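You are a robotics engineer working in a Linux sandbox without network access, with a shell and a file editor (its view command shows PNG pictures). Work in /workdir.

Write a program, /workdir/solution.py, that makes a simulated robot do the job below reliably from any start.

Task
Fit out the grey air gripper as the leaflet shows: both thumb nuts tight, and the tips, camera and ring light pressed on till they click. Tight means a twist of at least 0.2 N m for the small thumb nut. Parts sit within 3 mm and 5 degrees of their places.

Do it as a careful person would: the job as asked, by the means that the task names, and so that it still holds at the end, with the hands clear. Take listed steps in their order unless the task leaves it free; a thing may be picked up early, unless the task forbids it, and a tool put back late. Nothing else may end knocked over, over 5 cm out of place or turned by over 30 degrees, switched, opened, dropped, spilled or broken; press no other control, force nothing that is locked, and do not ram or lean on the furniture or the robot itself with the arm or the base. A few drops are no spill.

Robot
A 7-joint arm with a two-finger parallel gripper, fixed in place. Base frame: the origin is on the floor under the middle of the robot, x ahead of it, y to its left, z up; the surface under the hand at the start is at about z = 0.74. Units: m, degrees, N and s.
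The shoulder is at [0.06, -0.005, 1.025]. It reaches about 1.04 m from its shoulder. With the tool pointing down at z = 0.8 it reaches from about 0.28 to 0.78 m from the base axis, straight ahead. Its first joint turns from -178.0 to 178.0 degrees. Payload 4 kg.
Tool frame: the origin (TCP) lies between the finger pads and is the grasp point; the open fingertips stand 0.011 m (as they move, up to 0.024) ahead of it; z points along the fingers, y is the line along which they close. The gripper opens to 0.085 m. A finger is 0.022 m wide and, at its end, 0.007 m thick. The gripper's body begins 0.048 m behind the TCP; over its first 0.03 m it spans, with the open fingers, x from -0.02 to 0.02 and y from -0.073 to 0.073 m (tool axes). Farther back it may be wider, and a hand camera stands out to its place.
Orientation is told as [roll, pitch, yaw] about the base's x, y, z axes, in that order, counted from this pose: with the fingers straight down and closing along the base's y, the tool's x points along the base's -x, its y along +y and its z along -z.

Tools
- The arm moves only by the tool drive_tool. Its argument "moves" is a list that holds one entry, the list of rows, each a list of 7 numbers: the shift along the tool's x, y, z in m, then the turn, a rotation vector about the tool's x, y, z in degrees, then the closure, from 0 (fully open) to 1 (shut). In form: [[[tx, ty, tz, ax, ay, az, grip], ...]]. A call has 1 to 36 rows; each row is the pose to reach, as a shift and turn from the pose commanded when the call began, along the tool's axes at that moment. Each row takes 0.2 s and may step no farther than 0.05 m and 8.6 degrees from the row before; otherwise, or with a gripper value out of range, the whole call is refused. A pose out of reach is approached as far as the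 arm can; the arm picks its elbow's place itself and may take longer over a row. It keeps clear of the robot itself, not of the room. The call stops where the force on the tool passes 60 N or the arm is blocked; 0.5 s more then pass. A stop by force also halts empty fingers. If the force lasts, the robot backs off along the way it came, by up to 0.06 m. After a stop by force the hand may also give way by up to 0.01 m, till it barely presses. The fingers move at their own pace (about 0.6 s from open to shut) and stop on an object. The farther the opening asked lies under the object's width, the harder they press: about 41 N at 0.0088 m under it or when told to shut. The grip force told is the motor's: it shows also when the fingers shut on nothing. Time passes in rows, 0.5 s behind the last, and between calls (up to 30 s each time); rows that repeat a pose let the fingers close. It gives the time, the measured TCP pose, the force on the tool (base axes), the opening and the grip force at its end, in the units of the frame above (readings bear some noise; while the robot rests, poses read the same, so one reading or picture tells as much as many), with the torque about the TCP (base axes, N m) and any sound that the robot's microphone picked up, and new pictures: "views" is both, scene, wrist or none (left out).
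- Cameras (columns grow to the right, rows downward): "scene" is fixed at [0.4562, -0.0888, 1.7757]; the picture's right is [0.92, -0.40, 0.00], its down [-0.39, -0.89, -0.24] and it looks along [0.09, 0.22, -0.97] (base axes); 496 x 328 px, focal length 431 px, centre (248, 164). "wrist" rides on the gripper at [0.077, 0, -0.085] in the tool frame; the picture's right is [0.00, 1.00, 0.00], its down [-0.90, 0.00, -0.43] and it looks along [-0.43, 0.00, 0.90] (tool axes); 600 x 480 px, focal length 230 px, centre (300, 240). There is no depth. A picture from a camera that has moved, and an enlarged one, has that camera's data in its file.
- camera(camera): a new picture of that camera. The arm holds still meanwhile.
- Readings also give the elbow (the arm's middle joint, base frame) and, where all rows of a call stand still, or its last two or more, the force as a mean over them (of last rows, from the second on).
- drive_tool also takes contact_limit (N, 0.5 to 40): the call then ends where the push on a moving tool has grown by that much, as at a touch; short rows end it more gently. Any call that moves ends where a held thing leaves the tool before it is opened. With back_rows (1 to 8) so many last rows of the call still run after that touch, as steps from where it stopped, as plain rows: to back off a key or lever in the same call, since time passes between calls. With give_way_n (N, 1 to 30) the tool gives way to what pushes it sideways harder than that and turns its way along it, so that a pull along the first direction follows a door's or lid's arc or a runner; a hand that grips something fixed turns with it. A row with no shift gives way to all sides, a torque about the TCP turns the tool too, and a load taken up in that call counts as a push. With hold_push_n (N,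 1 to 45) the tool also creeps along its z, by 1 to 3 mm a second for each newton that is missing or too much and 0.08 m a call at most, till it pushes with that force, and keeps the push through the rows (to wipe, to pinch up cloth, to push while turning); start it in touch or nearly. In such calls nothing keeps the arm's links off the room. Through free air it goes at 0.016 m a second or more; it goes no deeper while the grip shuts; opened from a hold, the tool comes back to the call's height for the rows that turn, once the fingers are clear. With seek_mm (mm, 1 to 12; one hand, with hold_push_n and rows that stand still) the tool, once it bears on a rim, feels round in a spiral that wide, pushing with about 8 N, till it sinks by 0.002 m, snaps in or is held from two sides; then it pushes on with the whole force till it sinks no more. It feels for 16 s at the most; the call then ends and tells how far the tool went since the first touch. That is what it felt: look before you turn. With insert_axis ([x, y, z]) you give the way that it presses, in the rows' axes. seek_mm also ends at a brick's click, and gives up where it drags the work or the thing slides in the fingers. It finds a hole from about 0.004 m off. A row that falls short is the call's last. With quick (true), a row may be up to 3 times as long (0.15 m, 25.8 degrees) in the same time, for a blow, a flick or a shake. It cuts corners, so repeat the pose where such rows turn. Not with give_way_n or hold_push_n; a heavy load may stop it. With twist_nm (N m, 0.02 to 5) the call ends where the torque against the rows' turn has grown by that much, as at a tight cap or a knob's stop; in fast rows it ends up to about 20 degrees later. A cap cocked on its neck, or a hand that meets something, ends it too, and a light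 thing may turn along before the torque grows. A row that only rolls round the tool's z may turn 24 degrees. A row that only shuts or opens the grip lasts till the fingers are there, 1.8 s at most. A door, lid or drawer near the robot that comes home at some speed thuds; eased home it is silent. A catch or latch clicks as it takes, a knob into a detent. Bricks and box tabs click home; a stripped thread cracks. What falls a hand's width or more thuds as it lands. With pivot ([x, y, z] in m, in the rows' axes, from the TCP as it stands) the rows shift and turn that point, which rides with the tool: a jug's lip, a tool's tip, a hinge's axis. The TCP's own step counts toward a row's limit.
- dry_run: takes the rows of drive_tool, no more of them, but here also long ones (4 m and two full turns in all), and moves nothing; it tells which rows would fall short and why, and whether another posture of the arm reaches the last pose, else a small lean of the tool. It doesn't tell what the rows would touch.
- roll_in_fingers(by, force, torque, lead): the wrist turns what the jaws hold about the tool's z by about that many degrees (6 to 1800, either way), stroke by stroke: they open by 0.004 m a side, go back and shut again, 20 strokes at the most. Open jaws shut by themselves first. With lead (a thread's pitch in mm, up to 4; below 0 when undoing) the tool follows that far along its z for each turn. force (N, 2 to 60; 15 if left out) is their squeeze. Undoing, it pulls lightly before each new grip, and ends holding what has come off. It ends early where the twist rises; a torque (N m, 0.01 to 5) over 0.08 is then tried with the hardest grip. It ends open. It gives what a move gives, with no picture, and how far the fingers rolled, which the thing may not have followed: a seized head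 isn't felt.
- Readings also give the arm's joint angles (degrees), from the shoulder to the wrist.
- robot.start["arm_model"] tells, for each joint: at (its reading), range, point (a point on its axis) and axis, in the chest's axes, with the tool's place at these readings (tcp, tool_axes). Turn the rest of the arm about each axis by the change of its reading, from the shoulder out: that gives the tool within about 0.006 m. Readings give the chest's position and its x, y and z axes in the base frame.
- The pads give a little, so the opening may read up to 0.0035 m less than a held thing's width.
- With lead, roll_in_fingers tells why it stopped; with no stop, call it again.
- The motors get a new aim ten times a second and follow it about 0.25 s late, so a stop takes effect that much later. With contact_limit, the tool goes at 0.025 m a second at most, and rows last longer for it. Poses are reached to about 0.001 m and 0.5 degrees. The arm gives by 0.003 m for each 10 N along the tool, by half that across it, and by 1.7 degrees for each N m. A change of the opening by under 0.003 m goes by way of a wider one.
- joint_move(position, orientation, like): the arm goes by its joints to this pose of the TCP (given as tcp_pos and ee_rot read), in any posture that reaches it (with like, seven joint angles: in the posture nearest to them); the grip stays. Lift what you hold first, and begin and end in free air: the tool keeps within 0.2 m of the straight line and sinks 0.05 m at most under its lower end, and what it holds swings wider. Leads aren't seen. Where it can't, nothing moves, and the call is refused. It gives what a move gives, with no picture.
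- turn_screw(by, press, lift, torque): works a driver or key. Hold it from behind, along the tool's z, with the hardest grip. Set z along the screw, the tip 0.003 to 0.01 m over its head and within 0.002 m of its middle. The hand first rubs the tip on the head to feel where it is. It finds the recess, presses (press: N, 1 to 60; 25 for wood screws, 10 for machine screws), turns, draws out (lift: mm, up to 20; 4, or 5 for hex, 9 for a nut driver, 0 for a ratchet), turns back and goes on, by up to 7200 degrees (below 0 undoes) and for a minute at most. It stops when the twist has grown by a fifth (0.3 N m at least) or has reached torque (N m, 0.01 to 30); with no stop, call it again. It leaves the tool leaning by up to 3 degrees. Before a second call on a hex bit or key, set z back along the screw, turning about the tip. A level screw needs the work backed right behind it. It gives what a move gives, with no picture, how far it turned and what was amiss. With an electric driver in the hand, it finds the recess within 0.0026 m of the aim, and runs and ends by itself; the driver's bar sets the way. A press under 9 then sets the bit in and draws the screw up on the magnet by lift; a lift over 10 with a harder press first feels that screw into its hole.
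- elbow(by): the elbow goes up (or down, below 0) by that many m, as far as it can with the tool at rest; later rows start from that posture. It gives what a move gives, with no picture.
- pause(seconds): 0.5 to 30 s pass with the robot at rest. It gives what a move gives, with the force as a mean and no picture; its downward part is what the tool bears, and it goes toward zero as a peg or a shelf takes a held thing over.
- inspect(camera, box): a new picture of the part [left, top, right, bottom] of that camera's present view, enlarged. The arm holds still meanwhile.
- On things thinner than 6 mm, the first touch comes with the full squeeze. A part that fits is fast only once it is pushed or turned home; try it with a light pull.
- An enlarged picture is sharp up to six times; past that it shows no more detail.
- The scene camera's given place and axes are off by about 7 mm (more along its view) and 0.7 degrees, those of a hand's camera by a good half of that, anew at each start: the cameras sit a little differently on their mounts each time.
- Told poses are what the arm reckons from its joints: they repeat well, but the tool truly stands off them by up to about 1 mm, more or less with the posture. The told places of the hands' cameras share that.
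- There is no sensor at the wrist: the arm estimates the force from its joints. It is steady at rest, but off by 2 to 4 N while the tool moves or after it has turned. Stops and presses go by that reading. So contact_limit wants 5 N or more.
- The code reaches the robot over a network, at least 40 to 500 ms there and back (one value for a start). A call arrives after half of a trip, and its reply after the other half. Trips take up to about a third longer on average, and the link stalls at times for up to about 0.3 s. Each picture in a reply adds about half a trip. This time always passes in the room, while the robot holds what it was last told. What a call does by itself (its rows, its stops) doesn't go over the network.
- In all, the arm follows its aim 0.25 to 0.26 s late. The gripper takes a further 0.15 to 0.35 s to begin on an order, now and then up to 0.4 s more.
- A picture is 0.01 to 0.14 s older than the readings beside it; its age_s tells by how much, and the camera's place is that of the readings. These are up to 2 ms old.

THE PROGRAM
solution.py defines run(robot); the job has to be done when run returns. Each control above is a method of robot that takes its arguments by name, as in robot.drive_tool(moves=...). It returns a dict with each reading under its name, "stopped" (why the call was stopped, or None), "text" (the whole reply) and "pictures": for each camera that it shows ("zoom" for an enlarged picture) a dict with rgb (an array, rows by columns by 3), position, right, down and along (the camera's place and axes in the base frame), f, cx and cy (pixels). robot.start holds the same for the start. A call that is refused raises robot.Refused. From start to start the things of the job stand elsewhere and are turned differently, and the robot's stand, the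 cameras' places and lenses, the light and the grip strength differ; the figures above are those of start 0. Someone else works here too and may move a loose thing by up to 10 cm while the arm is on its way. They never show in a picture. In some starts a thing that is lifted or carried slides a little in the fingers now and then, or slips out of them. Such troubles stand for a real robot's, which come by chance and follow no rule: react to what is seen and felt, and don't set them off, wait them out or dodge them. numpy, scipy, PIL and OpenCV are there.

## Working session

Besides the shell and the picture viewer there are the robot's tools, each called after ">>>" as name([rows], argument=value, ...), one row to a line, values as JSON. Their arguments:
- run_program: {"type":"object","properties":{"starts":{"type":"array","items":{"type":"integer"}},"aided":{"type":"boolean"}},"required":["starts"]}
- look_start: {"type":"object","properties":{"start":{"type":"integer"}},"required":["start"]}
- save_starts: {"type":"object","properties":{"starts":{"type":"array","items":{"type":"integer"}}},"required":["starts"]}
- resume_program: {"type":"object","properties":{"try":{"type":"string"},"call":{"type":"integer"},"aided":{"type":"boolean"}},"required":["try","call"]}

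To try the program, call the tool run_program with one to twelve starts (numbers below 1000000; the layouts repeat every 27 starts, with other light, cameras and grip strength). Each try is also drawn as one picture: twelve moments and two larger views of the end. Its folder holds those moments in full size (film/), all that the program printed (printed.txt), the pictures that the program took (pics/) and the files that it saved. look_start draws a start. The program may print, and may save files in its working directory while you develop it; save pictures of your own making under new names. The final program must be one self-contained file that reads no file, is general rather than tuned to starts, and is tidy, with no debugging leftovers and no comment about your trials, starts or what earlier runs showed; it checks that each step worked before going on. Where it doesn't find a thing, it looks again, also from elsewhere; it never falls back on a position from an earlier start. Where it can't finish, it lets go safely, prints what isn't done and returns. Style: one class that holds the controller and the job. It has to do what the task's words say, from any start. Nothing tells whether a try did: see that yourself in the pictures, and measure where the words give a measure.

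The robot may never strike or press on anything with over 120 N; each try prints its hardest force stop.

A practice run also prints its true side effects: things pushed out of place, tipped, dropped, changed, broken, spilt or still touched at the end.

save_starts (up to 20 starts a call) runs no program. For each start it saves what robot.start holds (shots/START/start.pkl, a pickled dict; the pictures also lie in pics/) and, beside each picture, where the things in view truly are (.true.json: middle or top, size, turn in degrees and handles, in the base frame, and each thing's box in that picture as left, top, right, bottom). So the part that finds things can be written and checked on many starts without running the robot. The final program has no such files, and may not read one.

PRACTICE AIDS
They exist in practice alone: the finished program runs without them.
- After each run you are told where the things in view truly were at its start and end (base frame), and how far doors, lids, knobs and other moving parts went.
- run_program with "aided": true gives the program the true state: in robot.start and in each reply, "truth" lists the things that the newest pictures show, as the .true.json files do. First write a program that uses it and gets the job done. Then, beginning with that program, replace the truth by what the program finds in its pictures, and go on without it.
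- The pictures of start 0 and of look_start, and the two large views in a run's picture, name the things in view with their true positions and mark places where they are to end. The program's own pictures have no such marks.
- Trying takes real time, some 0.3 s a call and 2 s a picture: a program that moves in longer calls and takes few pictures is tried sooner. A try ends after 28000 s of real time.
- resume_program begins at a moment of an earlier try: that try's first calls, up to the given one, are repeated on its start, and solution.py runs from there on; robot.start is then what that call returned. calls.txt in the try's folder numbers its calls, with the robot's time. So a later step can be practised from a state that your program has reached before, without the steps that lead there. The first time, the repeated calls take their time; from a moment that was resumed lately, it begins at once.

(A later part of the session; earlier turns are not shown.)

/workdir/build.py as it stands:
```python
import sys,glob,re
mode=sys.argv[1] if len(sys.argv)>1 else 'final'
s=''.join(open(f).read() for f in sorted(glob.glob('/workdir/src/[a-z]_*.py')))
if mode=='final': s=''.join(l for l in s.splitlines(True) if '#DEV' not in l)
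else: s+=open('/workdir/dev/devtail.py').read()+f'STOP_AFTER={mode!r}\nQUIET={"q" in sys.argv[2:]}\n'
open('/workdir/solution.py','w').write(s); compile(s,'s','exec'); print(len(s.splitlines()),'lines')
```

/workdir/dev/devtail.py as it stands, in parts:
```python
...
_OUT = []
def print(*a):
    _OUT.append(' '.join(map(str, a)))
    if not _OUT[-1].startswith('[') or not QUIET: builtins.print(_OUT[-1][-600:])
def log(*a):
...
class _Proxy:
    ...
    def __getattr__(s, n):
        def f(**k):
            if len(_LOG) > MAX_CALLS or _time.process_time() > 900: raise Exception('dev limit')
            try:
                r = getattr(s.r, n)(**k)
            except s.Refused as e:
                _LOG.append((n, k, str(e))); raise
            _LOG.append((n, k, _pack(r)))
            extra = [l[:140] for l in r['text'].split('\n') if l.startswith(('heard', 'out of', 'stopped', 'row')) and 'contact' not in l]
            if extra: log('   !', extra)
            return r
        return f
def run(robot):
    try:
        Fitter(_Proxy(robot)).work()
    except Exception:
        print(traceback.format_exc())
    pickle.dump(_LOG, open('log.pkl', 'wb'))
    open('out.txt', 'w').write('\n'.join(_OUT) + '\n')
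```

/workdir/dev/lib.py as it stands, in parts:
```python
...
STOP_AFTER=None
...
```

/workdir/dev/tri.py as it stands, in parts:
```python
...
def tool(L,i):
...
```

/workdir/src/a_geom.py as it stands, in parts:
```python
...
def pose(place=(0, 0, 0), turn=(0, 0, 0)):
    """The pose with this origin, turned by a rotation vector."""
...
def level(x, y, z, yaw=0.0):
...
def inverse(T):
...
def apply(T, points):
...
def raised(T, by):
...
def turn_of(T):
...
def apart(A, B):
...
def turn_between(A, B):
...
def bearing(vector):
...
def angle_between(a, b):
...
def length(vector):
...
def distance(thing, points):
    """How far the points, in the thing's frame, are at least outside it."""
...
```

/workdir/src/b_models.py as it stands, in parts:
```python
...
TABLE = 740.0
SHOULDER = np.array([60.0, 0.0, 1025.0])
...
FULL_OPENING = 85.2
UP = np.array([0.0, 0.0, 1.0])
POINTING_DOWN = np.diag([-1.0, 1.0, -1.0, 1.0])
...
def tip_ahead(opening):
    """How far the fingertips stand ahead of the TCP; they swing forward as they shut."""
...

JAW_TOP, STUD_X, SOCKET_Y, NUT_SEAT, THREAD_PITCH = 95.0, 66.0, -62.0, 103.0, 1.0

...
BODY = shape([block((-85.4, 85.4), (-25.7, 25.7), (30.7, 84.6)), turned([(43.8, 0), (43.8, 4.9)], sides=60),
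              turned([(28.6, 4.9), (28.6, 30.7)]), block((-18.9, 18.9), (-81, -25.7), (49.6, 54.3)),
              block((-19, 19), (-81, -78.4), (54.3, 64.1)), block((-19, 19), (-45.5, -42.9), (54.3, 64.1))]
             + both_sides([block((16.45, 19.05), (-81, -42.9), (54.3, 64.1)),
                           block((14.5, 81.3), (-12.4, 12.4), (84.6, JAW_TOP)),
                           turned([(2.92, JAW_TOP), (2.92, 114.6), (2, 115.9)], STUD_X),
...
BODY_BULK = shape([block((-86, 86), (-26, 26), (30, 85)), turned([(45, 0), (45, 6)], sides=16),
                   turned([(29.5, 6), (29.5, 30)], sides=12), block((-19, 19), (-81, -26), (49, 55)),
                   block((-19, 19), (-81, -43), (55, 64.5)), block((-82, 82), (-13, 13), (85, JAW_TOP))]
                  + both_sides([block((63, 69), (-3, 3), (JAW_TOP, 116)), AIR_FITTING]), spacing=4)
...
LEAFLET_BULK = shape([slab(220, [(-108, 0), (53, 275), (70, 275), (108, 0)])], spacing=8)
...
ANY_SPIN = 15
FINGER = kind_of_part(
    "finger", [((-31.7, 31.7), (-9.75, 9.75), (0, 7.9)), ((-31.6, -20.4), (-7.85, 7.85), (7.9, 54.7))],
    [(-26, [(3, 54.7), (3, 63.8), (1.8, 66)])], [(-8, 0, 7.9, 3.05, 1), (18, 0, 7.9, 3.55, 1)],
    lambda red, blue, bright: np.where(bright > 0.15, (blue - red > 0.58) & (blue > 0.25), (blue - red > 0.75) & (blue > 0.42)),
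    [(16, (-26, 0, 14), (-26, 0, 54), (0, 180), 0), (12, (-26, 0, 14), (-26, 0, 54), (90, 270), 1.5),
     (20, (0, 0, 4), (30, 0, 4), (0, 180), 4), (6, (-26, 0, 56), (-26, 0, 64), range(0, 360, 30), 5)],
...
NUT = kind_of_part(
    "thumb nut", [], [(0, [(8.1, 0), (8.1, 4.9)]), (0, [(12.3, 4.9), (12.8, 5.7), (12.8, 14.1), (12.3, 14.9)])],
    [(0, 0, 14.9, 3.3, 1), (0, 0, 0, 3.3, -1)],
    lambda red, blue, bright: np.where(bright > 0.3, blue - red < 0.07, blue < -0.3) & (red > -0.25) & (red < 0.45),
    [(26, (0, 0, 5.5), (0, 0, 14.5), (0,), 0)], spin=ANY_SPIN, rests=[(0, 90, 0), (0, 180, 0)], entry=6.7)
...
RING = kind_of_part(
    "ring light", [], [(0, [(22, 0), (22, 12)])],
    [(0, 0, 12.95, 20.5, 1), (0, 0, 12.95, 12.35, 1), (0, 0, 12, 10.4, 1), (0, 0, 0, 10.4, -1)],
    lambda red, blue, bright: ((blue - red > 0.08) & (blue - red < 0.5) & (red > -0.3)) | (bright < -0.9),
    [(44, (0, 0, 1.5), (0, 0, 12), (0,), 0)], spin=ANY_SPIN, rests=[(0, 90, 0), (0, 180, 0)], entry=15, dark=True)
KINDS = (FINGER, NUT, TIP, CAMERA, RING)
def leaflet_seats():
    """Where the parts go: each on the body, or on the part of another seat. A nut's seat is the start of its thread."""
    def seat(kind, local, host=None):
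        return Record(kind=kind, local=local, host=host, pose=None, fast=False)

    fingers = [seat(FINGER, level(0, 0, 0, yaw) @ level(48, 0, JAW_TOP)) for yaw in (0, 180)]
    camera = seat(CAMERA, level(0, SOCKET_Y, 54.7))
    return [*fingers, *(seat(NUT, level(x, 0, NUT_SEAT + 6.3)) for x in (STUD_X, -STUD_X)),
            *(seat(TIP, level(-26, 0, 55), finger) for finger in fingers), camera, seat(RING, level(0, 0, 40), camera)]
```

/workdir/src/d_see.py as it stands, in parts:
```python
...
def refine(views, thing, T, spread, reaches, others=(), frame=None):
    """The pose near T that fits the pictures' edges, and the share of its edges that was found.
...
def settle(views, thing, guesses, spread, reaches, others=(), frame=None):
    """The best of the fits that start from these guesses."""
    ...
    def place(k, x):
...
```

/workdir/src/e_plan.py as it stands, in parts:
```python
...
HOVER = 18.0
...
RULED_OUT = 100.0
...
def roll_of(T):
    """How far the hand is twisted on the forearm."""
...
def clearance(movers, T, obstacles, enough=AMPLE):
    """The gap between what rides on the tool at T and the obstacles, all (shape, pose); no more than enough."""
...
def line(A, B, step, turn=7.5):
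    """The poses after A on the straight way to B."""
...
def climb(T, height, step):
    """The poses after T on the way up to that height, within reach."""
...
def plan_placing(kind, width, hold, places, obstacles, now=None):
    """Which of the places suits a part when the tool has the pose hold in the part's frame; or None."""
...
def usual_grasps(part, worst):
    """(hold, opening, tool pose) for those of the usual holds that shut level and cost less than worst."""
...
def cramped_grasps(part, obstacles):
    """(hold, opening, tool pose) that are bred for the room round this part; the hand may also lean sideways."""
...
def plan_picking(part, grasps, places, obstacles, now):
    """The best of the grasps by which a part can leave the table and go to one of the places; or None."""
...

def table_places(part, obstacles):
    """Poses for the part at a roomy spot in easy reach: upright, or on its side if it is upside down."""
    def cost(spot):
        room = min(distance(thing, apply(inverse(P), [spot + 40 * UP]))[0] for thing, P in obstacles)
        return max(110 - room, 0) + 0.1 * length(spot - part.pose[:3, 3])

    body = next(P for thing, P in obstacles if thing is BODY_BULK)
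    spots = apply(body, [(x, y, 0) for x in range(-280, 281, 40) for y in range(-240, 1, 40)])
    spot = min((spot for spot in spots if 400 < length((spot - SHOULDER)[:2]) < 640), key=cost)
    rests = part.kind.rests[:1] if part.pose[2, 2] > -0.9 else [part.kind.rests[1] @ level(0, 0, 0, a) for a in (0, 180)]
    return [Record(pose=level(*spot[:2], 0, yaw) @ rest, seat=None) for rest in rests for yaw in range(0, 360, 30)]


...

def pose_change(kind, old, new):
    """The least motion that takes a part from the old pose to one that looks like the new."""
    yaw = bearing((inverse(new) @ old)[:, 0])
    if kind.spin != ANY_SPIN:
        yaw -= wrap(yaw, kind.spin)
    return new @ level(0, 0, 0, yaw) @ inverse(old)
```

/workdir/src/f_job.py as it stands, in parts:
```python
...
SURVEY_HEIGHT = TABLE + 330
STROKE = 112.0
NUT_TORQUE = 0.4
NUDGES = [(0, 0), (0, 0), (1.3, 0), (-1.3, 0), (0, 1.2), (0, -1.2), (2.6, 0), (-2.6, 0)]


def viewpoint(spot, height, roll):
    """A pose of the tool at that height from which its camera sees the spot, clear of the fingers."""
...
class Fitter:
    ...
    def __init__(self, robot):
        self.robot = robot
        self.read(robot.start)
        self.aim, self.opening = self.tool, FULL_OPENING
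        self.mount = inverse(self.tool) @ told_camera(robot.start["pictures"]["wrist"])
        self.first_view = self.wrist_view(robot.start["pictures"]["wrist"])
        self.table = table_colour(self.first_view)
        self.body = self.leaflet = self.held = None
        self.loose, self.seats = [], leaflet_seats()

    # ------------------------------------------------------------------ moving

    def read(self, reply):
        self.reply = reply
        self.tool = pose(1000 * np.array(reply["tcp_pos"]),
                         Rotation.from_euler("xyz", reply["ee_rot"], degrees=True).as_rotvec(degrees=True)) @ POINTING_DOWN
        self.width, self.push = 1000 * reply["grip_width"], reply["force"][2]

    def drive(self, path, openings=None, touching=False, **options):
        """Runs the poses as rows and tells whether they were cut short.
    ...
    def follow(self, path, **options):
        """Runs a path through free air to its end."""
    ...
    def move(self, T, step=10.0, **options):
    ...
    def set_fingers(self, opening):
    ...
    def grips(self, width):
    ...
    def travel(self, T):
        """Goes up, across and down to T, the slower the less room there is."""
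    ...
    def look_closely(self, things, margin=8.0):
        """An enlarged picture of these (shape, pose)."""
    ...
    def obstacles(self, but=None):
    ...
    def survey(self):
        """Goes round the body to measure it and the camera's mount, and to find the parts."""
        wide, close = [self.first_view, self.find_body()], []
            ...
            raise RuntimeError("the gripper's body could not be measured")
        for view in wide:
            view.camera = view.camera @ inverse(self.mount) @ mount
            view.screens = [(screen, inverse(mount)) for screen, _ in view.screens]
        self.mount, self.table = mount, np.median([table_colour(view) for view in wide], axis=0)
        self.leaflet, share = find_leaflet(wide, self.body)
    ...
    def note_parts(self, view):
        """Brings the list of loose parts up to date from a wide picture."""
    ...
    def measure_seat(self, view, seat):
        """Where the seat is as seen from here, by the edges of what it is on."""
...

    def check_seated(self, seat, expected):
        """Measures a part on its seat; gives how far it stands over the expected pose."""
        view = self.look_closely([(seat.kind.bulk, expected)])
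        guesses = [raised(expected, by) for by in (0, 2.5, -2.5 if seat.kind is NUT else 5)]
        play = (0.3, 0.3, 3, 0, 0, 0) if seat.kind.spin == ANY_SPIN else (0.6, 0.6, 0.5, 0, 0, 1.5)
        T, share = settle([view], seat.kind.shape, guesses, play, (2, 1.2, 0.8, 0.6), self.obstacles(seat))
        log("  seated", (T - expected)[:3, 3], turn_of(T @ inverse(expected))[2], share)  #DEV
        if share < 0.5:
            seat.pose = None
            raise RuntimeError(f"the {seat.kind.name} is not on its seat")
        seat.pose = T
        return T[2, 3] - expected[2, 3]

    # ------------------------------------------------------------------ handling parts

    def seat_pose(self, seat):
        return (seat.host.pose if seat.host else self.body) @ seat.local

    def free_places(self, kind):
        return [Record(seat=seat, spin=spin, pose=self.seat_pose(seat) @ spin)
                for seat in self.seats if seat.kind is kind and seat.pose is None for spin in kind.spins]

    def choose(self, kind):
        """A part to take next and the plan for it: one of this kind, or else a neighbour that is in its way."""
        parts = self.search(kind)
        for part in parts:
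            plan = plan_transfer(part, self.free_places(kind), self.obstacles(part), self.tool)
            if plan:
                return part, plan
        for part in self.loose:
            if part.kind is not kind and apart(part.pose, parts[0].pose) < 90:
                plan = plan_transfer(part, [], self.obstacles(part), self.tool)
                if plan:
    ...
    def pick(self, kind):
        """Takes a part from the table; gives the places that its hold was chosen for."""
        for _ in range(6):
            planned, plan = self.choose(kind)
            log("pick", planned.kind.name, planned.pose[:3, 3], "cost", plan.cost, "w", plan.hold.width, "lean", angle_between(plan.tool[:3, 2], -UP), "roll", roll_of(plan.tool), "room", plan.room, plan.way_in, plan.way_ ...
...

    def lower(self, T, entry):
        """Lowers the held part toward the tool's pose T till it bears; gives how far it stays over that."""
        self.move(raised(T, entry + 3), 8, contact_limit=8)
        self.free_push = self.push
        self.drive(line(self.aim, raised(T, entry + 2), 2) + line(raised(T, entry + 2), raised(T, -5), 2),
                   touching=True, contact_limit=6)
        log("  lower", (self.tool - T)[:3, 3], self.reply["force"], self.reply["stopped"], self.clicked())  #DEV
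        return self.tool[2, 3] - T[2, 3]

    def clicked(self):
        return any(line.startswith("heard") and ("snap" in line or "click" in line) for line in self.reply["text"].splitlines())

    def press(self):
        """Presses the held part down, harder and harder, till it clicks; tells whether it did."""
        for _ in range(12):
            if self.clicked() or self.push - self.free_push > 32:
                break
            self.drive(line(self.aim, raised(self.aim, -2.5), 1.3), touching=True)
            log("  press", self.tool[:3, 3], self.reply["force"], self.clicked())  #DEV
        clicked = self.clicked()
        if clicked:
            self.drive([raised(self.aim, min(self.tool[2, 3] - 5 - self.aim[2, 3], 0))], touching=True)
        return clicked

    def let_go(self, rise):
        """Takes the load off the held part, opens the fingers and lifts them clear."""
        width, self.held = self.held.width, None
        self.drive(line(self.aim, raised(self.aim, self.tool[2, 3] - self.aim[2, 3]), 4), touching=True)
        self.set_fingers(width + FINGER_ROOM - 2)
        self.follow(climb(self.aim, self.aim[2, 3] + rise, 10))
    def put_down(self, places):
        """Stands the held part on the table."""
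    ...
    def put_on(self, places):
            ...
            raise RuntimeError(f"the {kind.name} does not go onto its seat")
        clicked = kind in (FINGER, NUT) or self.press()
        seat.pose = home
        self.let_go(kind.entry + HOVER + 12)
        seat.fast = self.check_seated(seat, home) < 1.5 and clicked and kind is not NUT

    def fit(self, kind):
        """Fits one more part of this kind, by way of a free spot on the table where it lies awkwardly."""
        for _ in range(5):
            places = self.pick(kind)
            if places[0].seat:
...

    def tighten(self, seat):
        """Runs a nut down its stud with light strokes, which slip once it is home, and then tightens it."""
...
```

View /workdir/m.png

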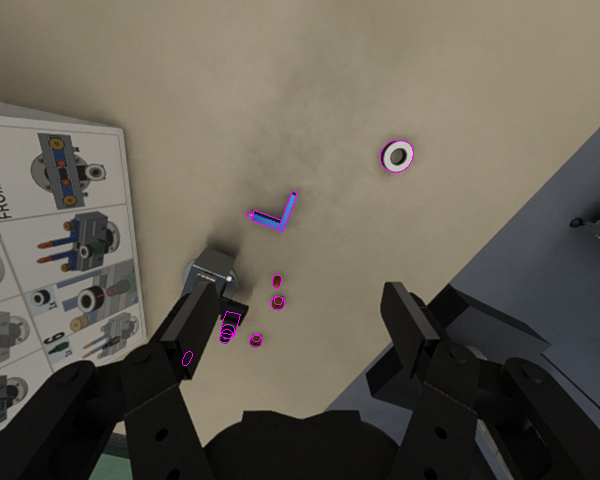

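```bash
cd /workdir && python - <<'EOF'
p='src/e_plan.py'; s=open(p).read()
a=s.index('def table_places'); b=s.index('def pose_change')
s=s[:a]+'''def roomy_spot(near, obstacles):
    """A spot on the table in easy reach, with room all round it."""
    def cost(spot):
        room = min(distance(thing, apply(inverse(P), [spot + 40 * UP]))[0] for thing, P in obstacles)
        return max(110 - room, 0) + 0.1 * length(spot - near)

    body = next(P for thing, P in obstacles if thing is BODY_BULK)
    spots = apply(body, [(x, y, 0) for x in range(-280, 281, 40) for y in range(-240, 1, 40)])
    return min((spot for spot in spots if 400 < length((spot - SHOULDER)[:2]) < 640), key=cost)


def table_places(spot, rests):
    return [Record(pose=level(*spot[:2], 0, yaw) @ rest, seat=None) for rest in rests for yaw in range(0, 360, 30)]


def stopovers(part, obstacles):
    """Lists of places on the table that bring the part nearer to standing upright and free, the best list first."""
    kind, spot = part.kind, roomy_spot(part.pose[:3, 3], obstacles)
    if part.pose[2, 2] < -0.9:
        yield table_places(spot, [kind.rests[1] @ level(0, 0, 0, yaw) for yaw in (0, 180)])
    else:
        yield table_places(spot, kind.rests[:1])
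    if part.pose[2, 2] < 0.9:
        rest = max(kind.rests, key=lambda rest: rest[2, :3] @ part.pose[2, :3])
        places = table_places(spot, [rest @ level(0, 0, 0, yaw) for yaw in range(0, 360, max(kind.spin, 180))])
        home = (SHOULDER - spot)[:2] / length((SHOULDER - spot)[:2])
        yield [place for place in places if rest[2, 2] < -0.9 or place.pose[:2, 2] @ home > 0.6]


def plan_transfer(part, places, obstacles, now):
    """How to take a part straight to one of the places, or else to a free spot for a better hold; or None."""
    plan = plan_picking(part, usual_grasps(part, 3.6), places, obstacles, now) if places else None
    for bred in (False, True):
        if plan is None or plan.cost > (11 if bred else 6):
            grasps = list(cramped_grasps(part, obstacles) if bred else usual_grasps(part, RULED_OUT))
            others = (plan_picking(part, grasps, stopover, obstacles, now) for stopover in stopovers(part, obstacles))
            other = next(filter(None, others), None)
            if other and (plan is None or other.cost + 3 * (plan.places is places) < plan.cost):
                plan = other
    return plan


'''+s[b:]
open(p,'w').write(s)

p='src/f_job.py'; s=open(p).read()
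s=s.replace('''STROKE = 112.0
NUT_TORQUE = 0.4
''','''STROKE = 112.0
NUT_TORQUE = 0.35
NUT_RADIUS = 12.8
TIME_ALLOWED = 2400.0
SETBACKS_ALLOWED = 16
''')
s=s.replace("        self.loose, self.seats = [], leaflet_seats()\n","        self.loose, self.seats = [], leaflet_seats()\n        self.surveyed = self.finished = False\n        self.free_force = self.force\n")
s=s.replace('self.width, self.push = 1000 * reply["grip_width"], reply["force"][2]','self.width, self.force = 1000 * reply["grip_width"], np.array(reply["force"])')
s=s.replace('''        for view in wide:
            self.note_parts(view)
''','''        for view in wide:
            self.note_parts(view)
        self.surveyed = True
''')
a=s.index('    def check_seated'); b=s.index('    # ------------------------------------------------------------------ handling')
s=s[:a]+'''    def check_seated(self, seat, expected):
        """Looks for a part on its seat, and notes its pose there."""
        view = self.look_closely([(seat.kind.bulk, expected)])
        if seat.kind is NUT:
            guesses, play = [raised(expected, by) for by in (0, 2.5, -2.5)], (0.3, 0.3, 3, 0, 0, 0)
        else:
            guesses, play = [expected], (0.6, 0.6, 0, 0, 0, 1.5 * (seat.kind.spin != ANY_SPIN))
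        T, share = settle([view], seat.kind.shape, guesses, play, (2, 1.2, 0.8, 0.6), self.obstacles(seat))
        log("  seated", (T - expected)[:3, 3], turn_of(T @ inverse(expected))[2], share)  #DEV
        seat.pose = T if share > 0.5 else None
        if seat.pose is None:
            raise RuntimeError(f"the {seat.kind.name} is not on its seat")

    def check_all(self):
        """Measures every fitted part from two sides; one that is off its place counts as not fast."""
        views = []
        for x in (-110, 110):
            self.travel(viewpoint(apply(self.body, (x, -80, 0)), TABLE + 250, 0))
            views.append(self.look_closely([(seat.kind.bulk, seat.pose) for seat in self.seats]))
        body, _ = refine(views, BODY, self.body, (1, 1, 1, 0, 0, 0.5), (2, 1.5, 1), self.obstacles()[1:])
        for seat in self.seats:
            home = body @ (seat.host.local if seat.host else np.eye(4)) @ seat.local
            home = raised(home, -THREAD_LENGTH * (seat.kind is NUT))
            play = (1.5, 1.5, 3, 0, 0, 3 * (seat.kind.spin != ANY_SPIN))
            T, share = refine(views, seat.kind.shape, home, play, (3, 2, 1.5, 1), self.obstacles(seat))
            log("final", seat.kind.name, (T - home)[:3, 3], turn_between(T, home), share)  #DEV
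            seat.fast = share > 0.45 and apart(T, home) < 3 and turn_between(T, home) < 5
        if not all(seat.fast for seat in self.seats):
            raise RuntimeError("a part is off its place")
        self.finished = True

'''+s[b:]
a=s.index('    def lower('); b=s.index('    def let_go')
s=s[:a]+'''    def lower(self, T, entry):
        """Lowers the tool toward T till it, or what it holds, bears; gives how far it stays over T."""
        self.move(raised(T, entry + 3), 8, contact_limit=8)
        self.free_force = self.force
        self.drive(line(self.aim, raised(T, entry + 2), 2) + line(raised(T, entry + 2), raised(T, -7), 2),
                   touching=True, contact_limit=6)
        log("  lower", (self.tool - T)[:3, 3], self.reply["force"], bool(self.reply["stopped"]), self.clicked())  #DEV
        return self.tool[2, 3] - T[2, 3]

    def clicked(self):
        sounds = [text for text in self.reply["text"].splitlines() if text.startswith("heard")]
        return any("snap" in sound or "click" in sound for sound in sounds)

    def bear(self, way, force, give):
        """Bears ever harder in a direction till it feels that force, hears a click or has gone as far as give.

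        Gives the force that it feels.
        """
        start = self.tool
        for _ in range(14):
            felt = (self.free_force - self.force) @ way
            if felt > force or self.clicked() or (self.tool - start)[:3, 3] @ way > give:
                break
            step = np.clip((force - felt) / 2.2, 1.5, 4.5)
            self.drive(line(self.aim, pose(way * step) @ self.aim, 1.6), touching=True)
            log("  bear", (self.tool - start)[:3, 3], self.force - self.free_force, self.width, self.clicked())  #DEV
        return felt

'''+s[b:]
s=s.replace('''        clicked = kind in (FINGER, NUT) or self.press()
        seat.pose = home
        self.let_go(kind.entry + HOVER + 12)
        seat.fast = self.check_seated(seat, home) < 1.5 and clicked and kind is not NUT
''','''        if kind not in (FINGER, NUT):
            self.bear(-UP, 25, gap + 1)
        fast = kind is FINGER or (kind is not NUT and self.clicked())
        seat.pose = home
        self.let_go(kind.entry + HOVER + 12)
        self.check_seated(seat, home)
        seat.fast = fast

    def press_home(self, seat):
        """Presses with the fingertips on a part that is on its seat but may not be home."""
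        kind, home = seat.kind, self.seat_pose(seat)
        opening = 26 * (kind is RING)
        top = kind.bulk.corners[kind.bulk.corners[:, 2] == kind.bulk.high[2]].mean(0)
        hold = raised(pose(top), tip_ahead(opening)) @ POINTING_DOWN
        places = [Record(pose=home @ pose(top, (0, 0, yaw)) @ pose(-top)) for yaw in range(0, 360, 30)]
        placing = plan_placing(kind, opening, hold, places, self.obstacles(seat), self.tool)
        if not placing:
            raise RuntimeError(f"the hand can't get at the {kind.name}")
        self.travel(placing.hover)
        self.check_seated(seat, seat.pose)
        self.set_fingers(opening)
        gap = self.lower(placing.tool, kind.entry)
        felt = self.bear(-UP, 20, gap + 3)
        fast = self.clicked() or (felt > 20 and self.tool[2, 3] - placing.tool[2, 3] < 1.8)
        self.follow(line(self.aim, placing.hover, 5))
        self.check_seated(seat, seat.pose)
        if not fast:
            raise RuntimeError(f"the {kind.name} does not click")
        seat.fast = True
''')
s=s.replace("        for _ in range(5):\n            places = self.pick(kind)","        for _ in range(6):\n            places = self.pick(kind)")
a=s.index('    def tighten'); b=s.index('def run(robot)')
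s=s[:a]+'''    # ------------------------------------------------------------------ tightening nuts

    def spin_down(self, grip, depth):
        """Runs a nut that far down its stud with light strokes about this tool pose; they slip once it is home."""
        width, lead = NUT.grips[0].width, THREAD_PITCH * STROKE / 360
        sweep = np.linspace(STROKE / 2, -STROKE / 2, 6)
        for strokes in np.arange(3 * np.ceil(depth / lead / 3)).reshape(-1, 3):
            path = []
            for stroke in strokes:
                path += [grip @ level(0, 0, min(stroke * lead, depth), angle) for angle in sweep]
                path += [grip @ level(0, 0, min((stroke + k / 5) * lead, depth), -angle) for k, angle in enumerate(sweep)]
            if self.drive(path, ([width + 7] * 6 + [width - 4.7] * 6) * 3, touching=True):
                self.aim = self.tool
                raise RuntimeError(f"the arm was stopped: {self.reply['stopped']}")
            log("  strokes", self.tool[:3, 3], self.reply["force"], self.width, self.reply["gripper_force"])  #DEV
        self.drive([self.aim @ level(0, 0, 0, angle - STROKE / 2) for angle in sweep], [width + 7] * 6)

    def twist(self):
        """Twists the nut between the fingers with the hardest grip; tells whether the full torque was felt."""
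        self.set_fingers(0)
        strong = self.reply["gripper_force"] > 30
        self.read(self.robot.roll_in_fingers(by=50, lead=THREAD_PITCH, force=40, torque=NUT_TORQUE))
        self.aim, self.opening = self.tool, self.width
        log("  roll", strong, [l for l in self.reply["text"].splitlines() if l.startswith(("stop", "fing", "heard"))])  #DEV
        return strong and "rose to the torque" in self.reply["text"]

    def thumb(self, grip):
        """Thumbs a nut on with the back of the shut fingers, for when the pads slip; tells whether it stood the twist.

        It is done twice, half a facet apart, so that the push on the rim once adds to the twist.
        """
        self.set_fingers(0)
        twists = []
        for yaw in (-7.5, 7.5):
            T = grip @ level(0, 0, -4, yaw)
            inward = T[:3, 1] * np.sign(T[:3, 1] @ self.body[:3, 1])
            onward = np.cross(UP, inward)
            beside = pose(-(NUT_RADIUS + 11) * inward - 3 * onward) @ T
            self.follow(line(self.aim, raised(beside, self.aim[2, 3] - beside[2, 3]), 10))
            self.move(beside, 8, contact_limit=10)
            self.free_force = self.force
            self.bear(inward, 32, 11)
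            twists.append(self.bear(onward, 22, 7) * NUT_RADIUS / 1000)
            touch = self.tool
            self.follow(line(self.aim, touch, 6) + line(touch, pose(-7 * inward) @ touch, 4))
        log("  thumb", twists)  #DEV
        return min(twists) > 0.22

    def tighten(self, seat):
        """Screws a nut that is on its stud down and tightens it."""
        width, home = NUT.grips[0].width, TABLE + NUT_SEAT
        hold = min((level(0, 0, 5.5 + tip_ahead(width), yaw) @ POINTING_DOWN for yaw in (0, 180)),
                   key=lambda hold: abs(roll_of(self.seat_pose(seat) @ hold)))
        wound = level(0, 0, 0, STROKE / 2)
        tight = False
        for _ in range(4):
            self.travel(raised(self.seat_pose(seat) @ hold @ wound, 24))
            self.set_fingers(width + 7)
            stud = self.measure_seat(self.look_closely([(NUT.bulk, seat.pose)], 30), seat)
            self.check_seated(seat, raised(stud, seat.pose[2, 3] - stud[2, 3]))
            left = np.clip(seat.pose[2, 3] - home, 0, THREAD_LENGTH)
            log("  nut left", seat.pose[2, 3] - home, tight)  #DEV
            if tight and left < 2.2:
                seat.fast = True
                return
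            depth = THREAD_LENGTH if left > 4 else left + 0.3
            grip = raised(stud, home - stud[2, 3]) @ hold
            self.move(raised(grip @ wound, depth + 3), 8, contact_limit=10)
            self.spin_down(raised(grip, depth), depth)
            seat.pose = raised(seat.pose, home + 1 - seat.pose[2, 3])
            tight = self.twist()
            self.move(raised(self.aim, 16))
            tight = tight or self.thumb(grip)
        raise RuntimeError("a thumb nut does not come tight")

    # ------------------------------------------------------------------ the whole job

    def advance(self):
        """Does the next step of the leaflet."""
        due = [seat for seat in self.seats if not seat.fast]
        begun = [seat for seat in due if seat.kind is due[0].kind and seat.pose is not None]
        if not self.surveyed:
            self.survey()
        elif not due:
            self.check_all()
        elif not begun:
            self.fit(due[0].kind)
        elif begun[0].kind is NUT:
            self.tighten(begun[0])
        else:
            self.press_home(begun[0])

    def back_off(self):
        """After a setback: lifts the hand clear, and stands what it still holds on the table."""
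        self.drive(line(self.aim, self.tool, 5))
        if not self.held:
            self.set_fingers(min(self.width + 6, FULL_OPENING))
        self.drive(climb(self.aim, TABLE + 250, 12))
        if self.held:
            self.put_down(table_places(roomy_spot(self.tool[:3, 3], self.obstacles()), self.held.kind.rests))

    def work(self):
        """Goes on till the job is done, or till time or patience runs out."""
        setbacks, troubled = 0, False
        while not self.finished and setbacks <= SETBACKS_ALLOWED:
            try:
                if troubled:
                    self.back_off()
                    troubled = False
                if setbacks == SETBACKS_ALLOWED or self.reply["time"] > TIME_ALLOWED:
                    break
                if STOP_AFTER == "survey" and self.surveyed: return  #DEV
                self.advance()
            except (RuntimeError, self.robot.Refused) as setback:
                setbacks, troubled = setbacks + 1, True
                print(f"Setback: {setback}")
        undone = [seat.kind.name for seat in self.seats if not seat.fast]
        print("The air gripper is fitted out." if self.finished else "Not done: " + ", ".join(undone or ["last check"]))


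'''+s[b:]
open(p,'w').write(s)
p='src/b_models.py'; s=open(p).read()
s=s.replace("JAW_TOP, STUD_X, SOCKET_Y, NUT_SEAT, THREAD_PITCH = 95.0, 66.0, -62.0, 103.0, 1.0","JAW_TOP, STUD_X, SOCKET_Y, NUT_SEAT = 95.0, 66.0, -62.0, 103.0\nTHREAD_PITCH, THREAD_LENGTH = 1.0, 6.3")
s=s.replace("NUT_SEAT + 6.3","NUT_SEAT + THREAD_LENGTH")
open(p,'w').write(s)
p='dev/devtail.py'; s=open(p).read()
s=s.replace("and 'contact' not in l]","and 'as much as was asked' not in l and 'snap' not in l and 'rose to' not in l]")
s=s.replace("    if not _OUT[-1].startswith('[')","    if _OUT[-1].startswith('Setback'): _OUT[-1] += f' @{len(_LOG) - 1}'\n    if not _OUT[-1].startswith('[')")
open(p,'w').write(s)
EOF
cat > dev/t_lying.py <<'EOF'
from t_plan import *
# random toppled parts: can a chain of transfers stand them up?
rng=np.random.default_rng(int(sys.argv[1]))
B=level(650,50,740,-90); fixed=[(BODY_BULK,B),(LEAFLET_BULK,B@level(0,260,0))]
now=B@level(0,0,250,-90)@POINTING_DOWN
for kind in KINDS:
  for rest in kind.rests[1:]:
    for rep in range(3):
        while True:
            P=level(*apply(B,(rng.uniform(-250,250),rng.uniform(-250,100),0))[:2],0,rng.uniform(0,360))@rest
            if clearance([(kind.bulk,np.eye(4))],P,fixed,20)>15: break
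        out=f'{kind.name} {rest[2,:3]} {(inverse(B)@P)[:2,3].round()}:'
        for step in range(5):
            t=time.time(); pl=plan_transfer(Record(kind=kind,pose=P),[],fixed,now); t=time.time()-t
            if not pl: out+=f' NONE {t:.0f}s'; break
            q=plan_placing(kind,pl.hold.width,pl.hold.pose,pl.places,fixed,pl.tool); P=q.place.pose
            out+=f' [{t:.0f}s c{pl.cost:.0f} h{pl.hold.cost:.1f} w{pl.hold.width} {angle_between(pl.tool[:3,2],-UP):.0f}>{angle_between(q.tool[:3,2],-UP):.0f} z{P[2,2]:.0f}]'
            if P[2,2]>0.9: break
            if kind.spin<360 and abs(P[2,2])<0.5: P=level(*P[:2,3],0,bearing(P[:,2]))@kind.rests[1]
        print(out,flush=True)
EOF
cd dev; export OMP_NUM_THREADS=1 OPENBLAS_NUM_THREADS=1; timeout 500 python t_lying.py 0; cd ..; python build.py full q
```

```text
finger [ 0.    1.   -0.03] [  68. -156.]: [1s c10 h3.8 w12 47>45 z1]
finger [ 0.    1.   -0.03] [-242.   35.]: [7s c3 h2.1 w12 0>4 z-0] [5s c3 h2.1 w12 0>2 z-0] [5s c3 h2.1 w12 0>2 z-0] [5s c3 h2.1 w12 0>2 z-0] [6s c3 h2.1 w12 0>2 z-0]
finger [ 0.    1.   -0.03] [218.  36.]: [6s c3 h2.1 w12 0>2 z-0] [7s c3 h2.1 w12 0>3 z-0] [7s c3 h2.1 w12 0>3 z-0] [7s c3 h2.1 w12 0>3 z-0] [7s c3 h2.1 w12 0>3 z-0]
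finger [ 0.   -1.   -0.03] [ 179. -238.]: [0s c10 h3.8 w12 47>45 z1]
finger [ 0.   -1.   -0.03] [-162.   52.]: [0s c4 h2.1 w12 2>2 z-0] [0s c3 h2.1 w12 2>2 z-0] [1s c3 h2.1 w12 2>2 z-0] [1s c3 h2.1 w12 2>2 z-0] [1s c3 h2.1 w12 2>2 z-0]
finger [ 0.   -1.   -0.03] [-100. -102.]: [1s c10 h3.8 w12 47>45 z1]
finger [1. 0. 0.] [-188.  -15.]: [1s c2 h0.6 w16 0>0 z0] [8s c1 h0.6 w16 1>3 z0] [8s c1 h0.6 w16 1>3 z0] [8s c1 h0.6 w16 1>3 z0] [8s c1 h0.6 w16 1>3 z0]
finger [1. 0. 0.] [  58. -116.]: [1s c1 h0.6 w16 0>0 z0] [1s c1 h0.6 w16 0>0 z0] [1s c1 h0.6 w16 0>0 z0] [1s c1 h0.6 w16 0>0 z0] [1s c1 h0.6 w16 0>0 z0]
finger [1. 0. 0.] [240. -10.]: [1s c11 h4.3 w16 30>60 z1]
thumb nut [-1.  0.  0.] [  94. -114.]: [1s c1 h0.0 w26 0>0 z0] [0s c1 h0.0 w26 0>0 z0] [0s c1 h0.0 w26 0>0 z0] [0s c1 h0.0 w26 0>0 z0] [0s c1 h0.0 w26 0>0 z0]
thumb nut [-1.  0.  0.] [111. -66.]: [1s c3 h0.0 w26 30>30 z0] [0s c9 h0.8 w26 30>60 z1]
thumb nut [-1.  0.  0.] [-71. -50.]: [1s c7 h1.0 w26 45>45 z1]
thumb nut [-0.  0. -1.] [  47. -132.]: [1s c9 h1.8 w26 60>30 z0] [0s c8 h0.2 w26 45>45 z1]
thumb nut [-0.  0. -1.] [ 195. -170.]: [1s c9 h1.8 w26 60>30 z0] [1s c7 h0.2 w26 45>45 z1]
thumb nut [-0.  0. -1.] [-208.   41.]: [1s c8 h1.8 w26 60>30 z0] [0s c1 h0.0 w26 0>0 z0] [1s c8 h0.8 w26 30>60 z1]
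rubber tip [-1.  0.  0.] [-130.   57.]: [0s c2 h0.0 w15 0>0 z0] [0s c11 h3.2 w15 30>60 z1]
rubber tip [-1.  0.  0.] [ -82. -197.]: [2s c0 h0.0 w15 1>2 z0] [0s c0 h0.0 w15 0>0 z0] [0s c0 h0.0 w15 0>0 z0] [0s c0 h0.0 w15 0>0 z0] [0s c0 h0.0 w15 0>0 z0]
rubber tip [-1.  0.  0.] [ 148. -169.]: [2s c1 h0.0 w15 1>8 z0] [0s c0 h0.0 w15 0>0 z0] [0s c0 h0.0 w15 0>0 z0] [0s c0 h0.0 w15 0>0 z0] [0s c0 h0.0 w15 0>0 z0]
camera [-1.  0.  0.] [ -48. -181.]: [1s c7 h0.0 w29 45>45 z1]
camera [-1.  0.  0.] [  40. -145.]: [1s c7 h0.0 w29 45>45 z1]
camera [-1.  0.  0.] [-150.   80.]: [1s c5 h0.0 w29 45>45 z1]
ring light [-1.  0.  0.] [-197.  -30.]: [0s c2 h0.0 w44 0>0 z0] [0s c9 h1.9 w44 30>60 z1]
ring light [-1.  0.  0.] [-30.  84.]: [0s c0 h0.0 w44 0>0 z0] [1s c10 h1.5 w44 45>45 z1]
ring light [-1.  0.  0.] [224. -89.]: [1s c8 h1.5 w44 45>45 z1]
ring light [-0.  0. -1.] [ 216. -210.]: [1s c8 h1.7 w44 45>45 z0] [1s c8 h1.5 w44 45>45 z1]
ring light [-0.  0. -1.] [214.  89.]: [1s c7 h1.7 w44 45>45 z0] [1s c8 h1.9 w44 30>60 z1]
ring light [-0.  0. -1.] [182.  93.]: [1s c7 h1.7 w44 45>45 z0] [1s c8 h1.9 w44 30>60 z1]
1592 lines
```

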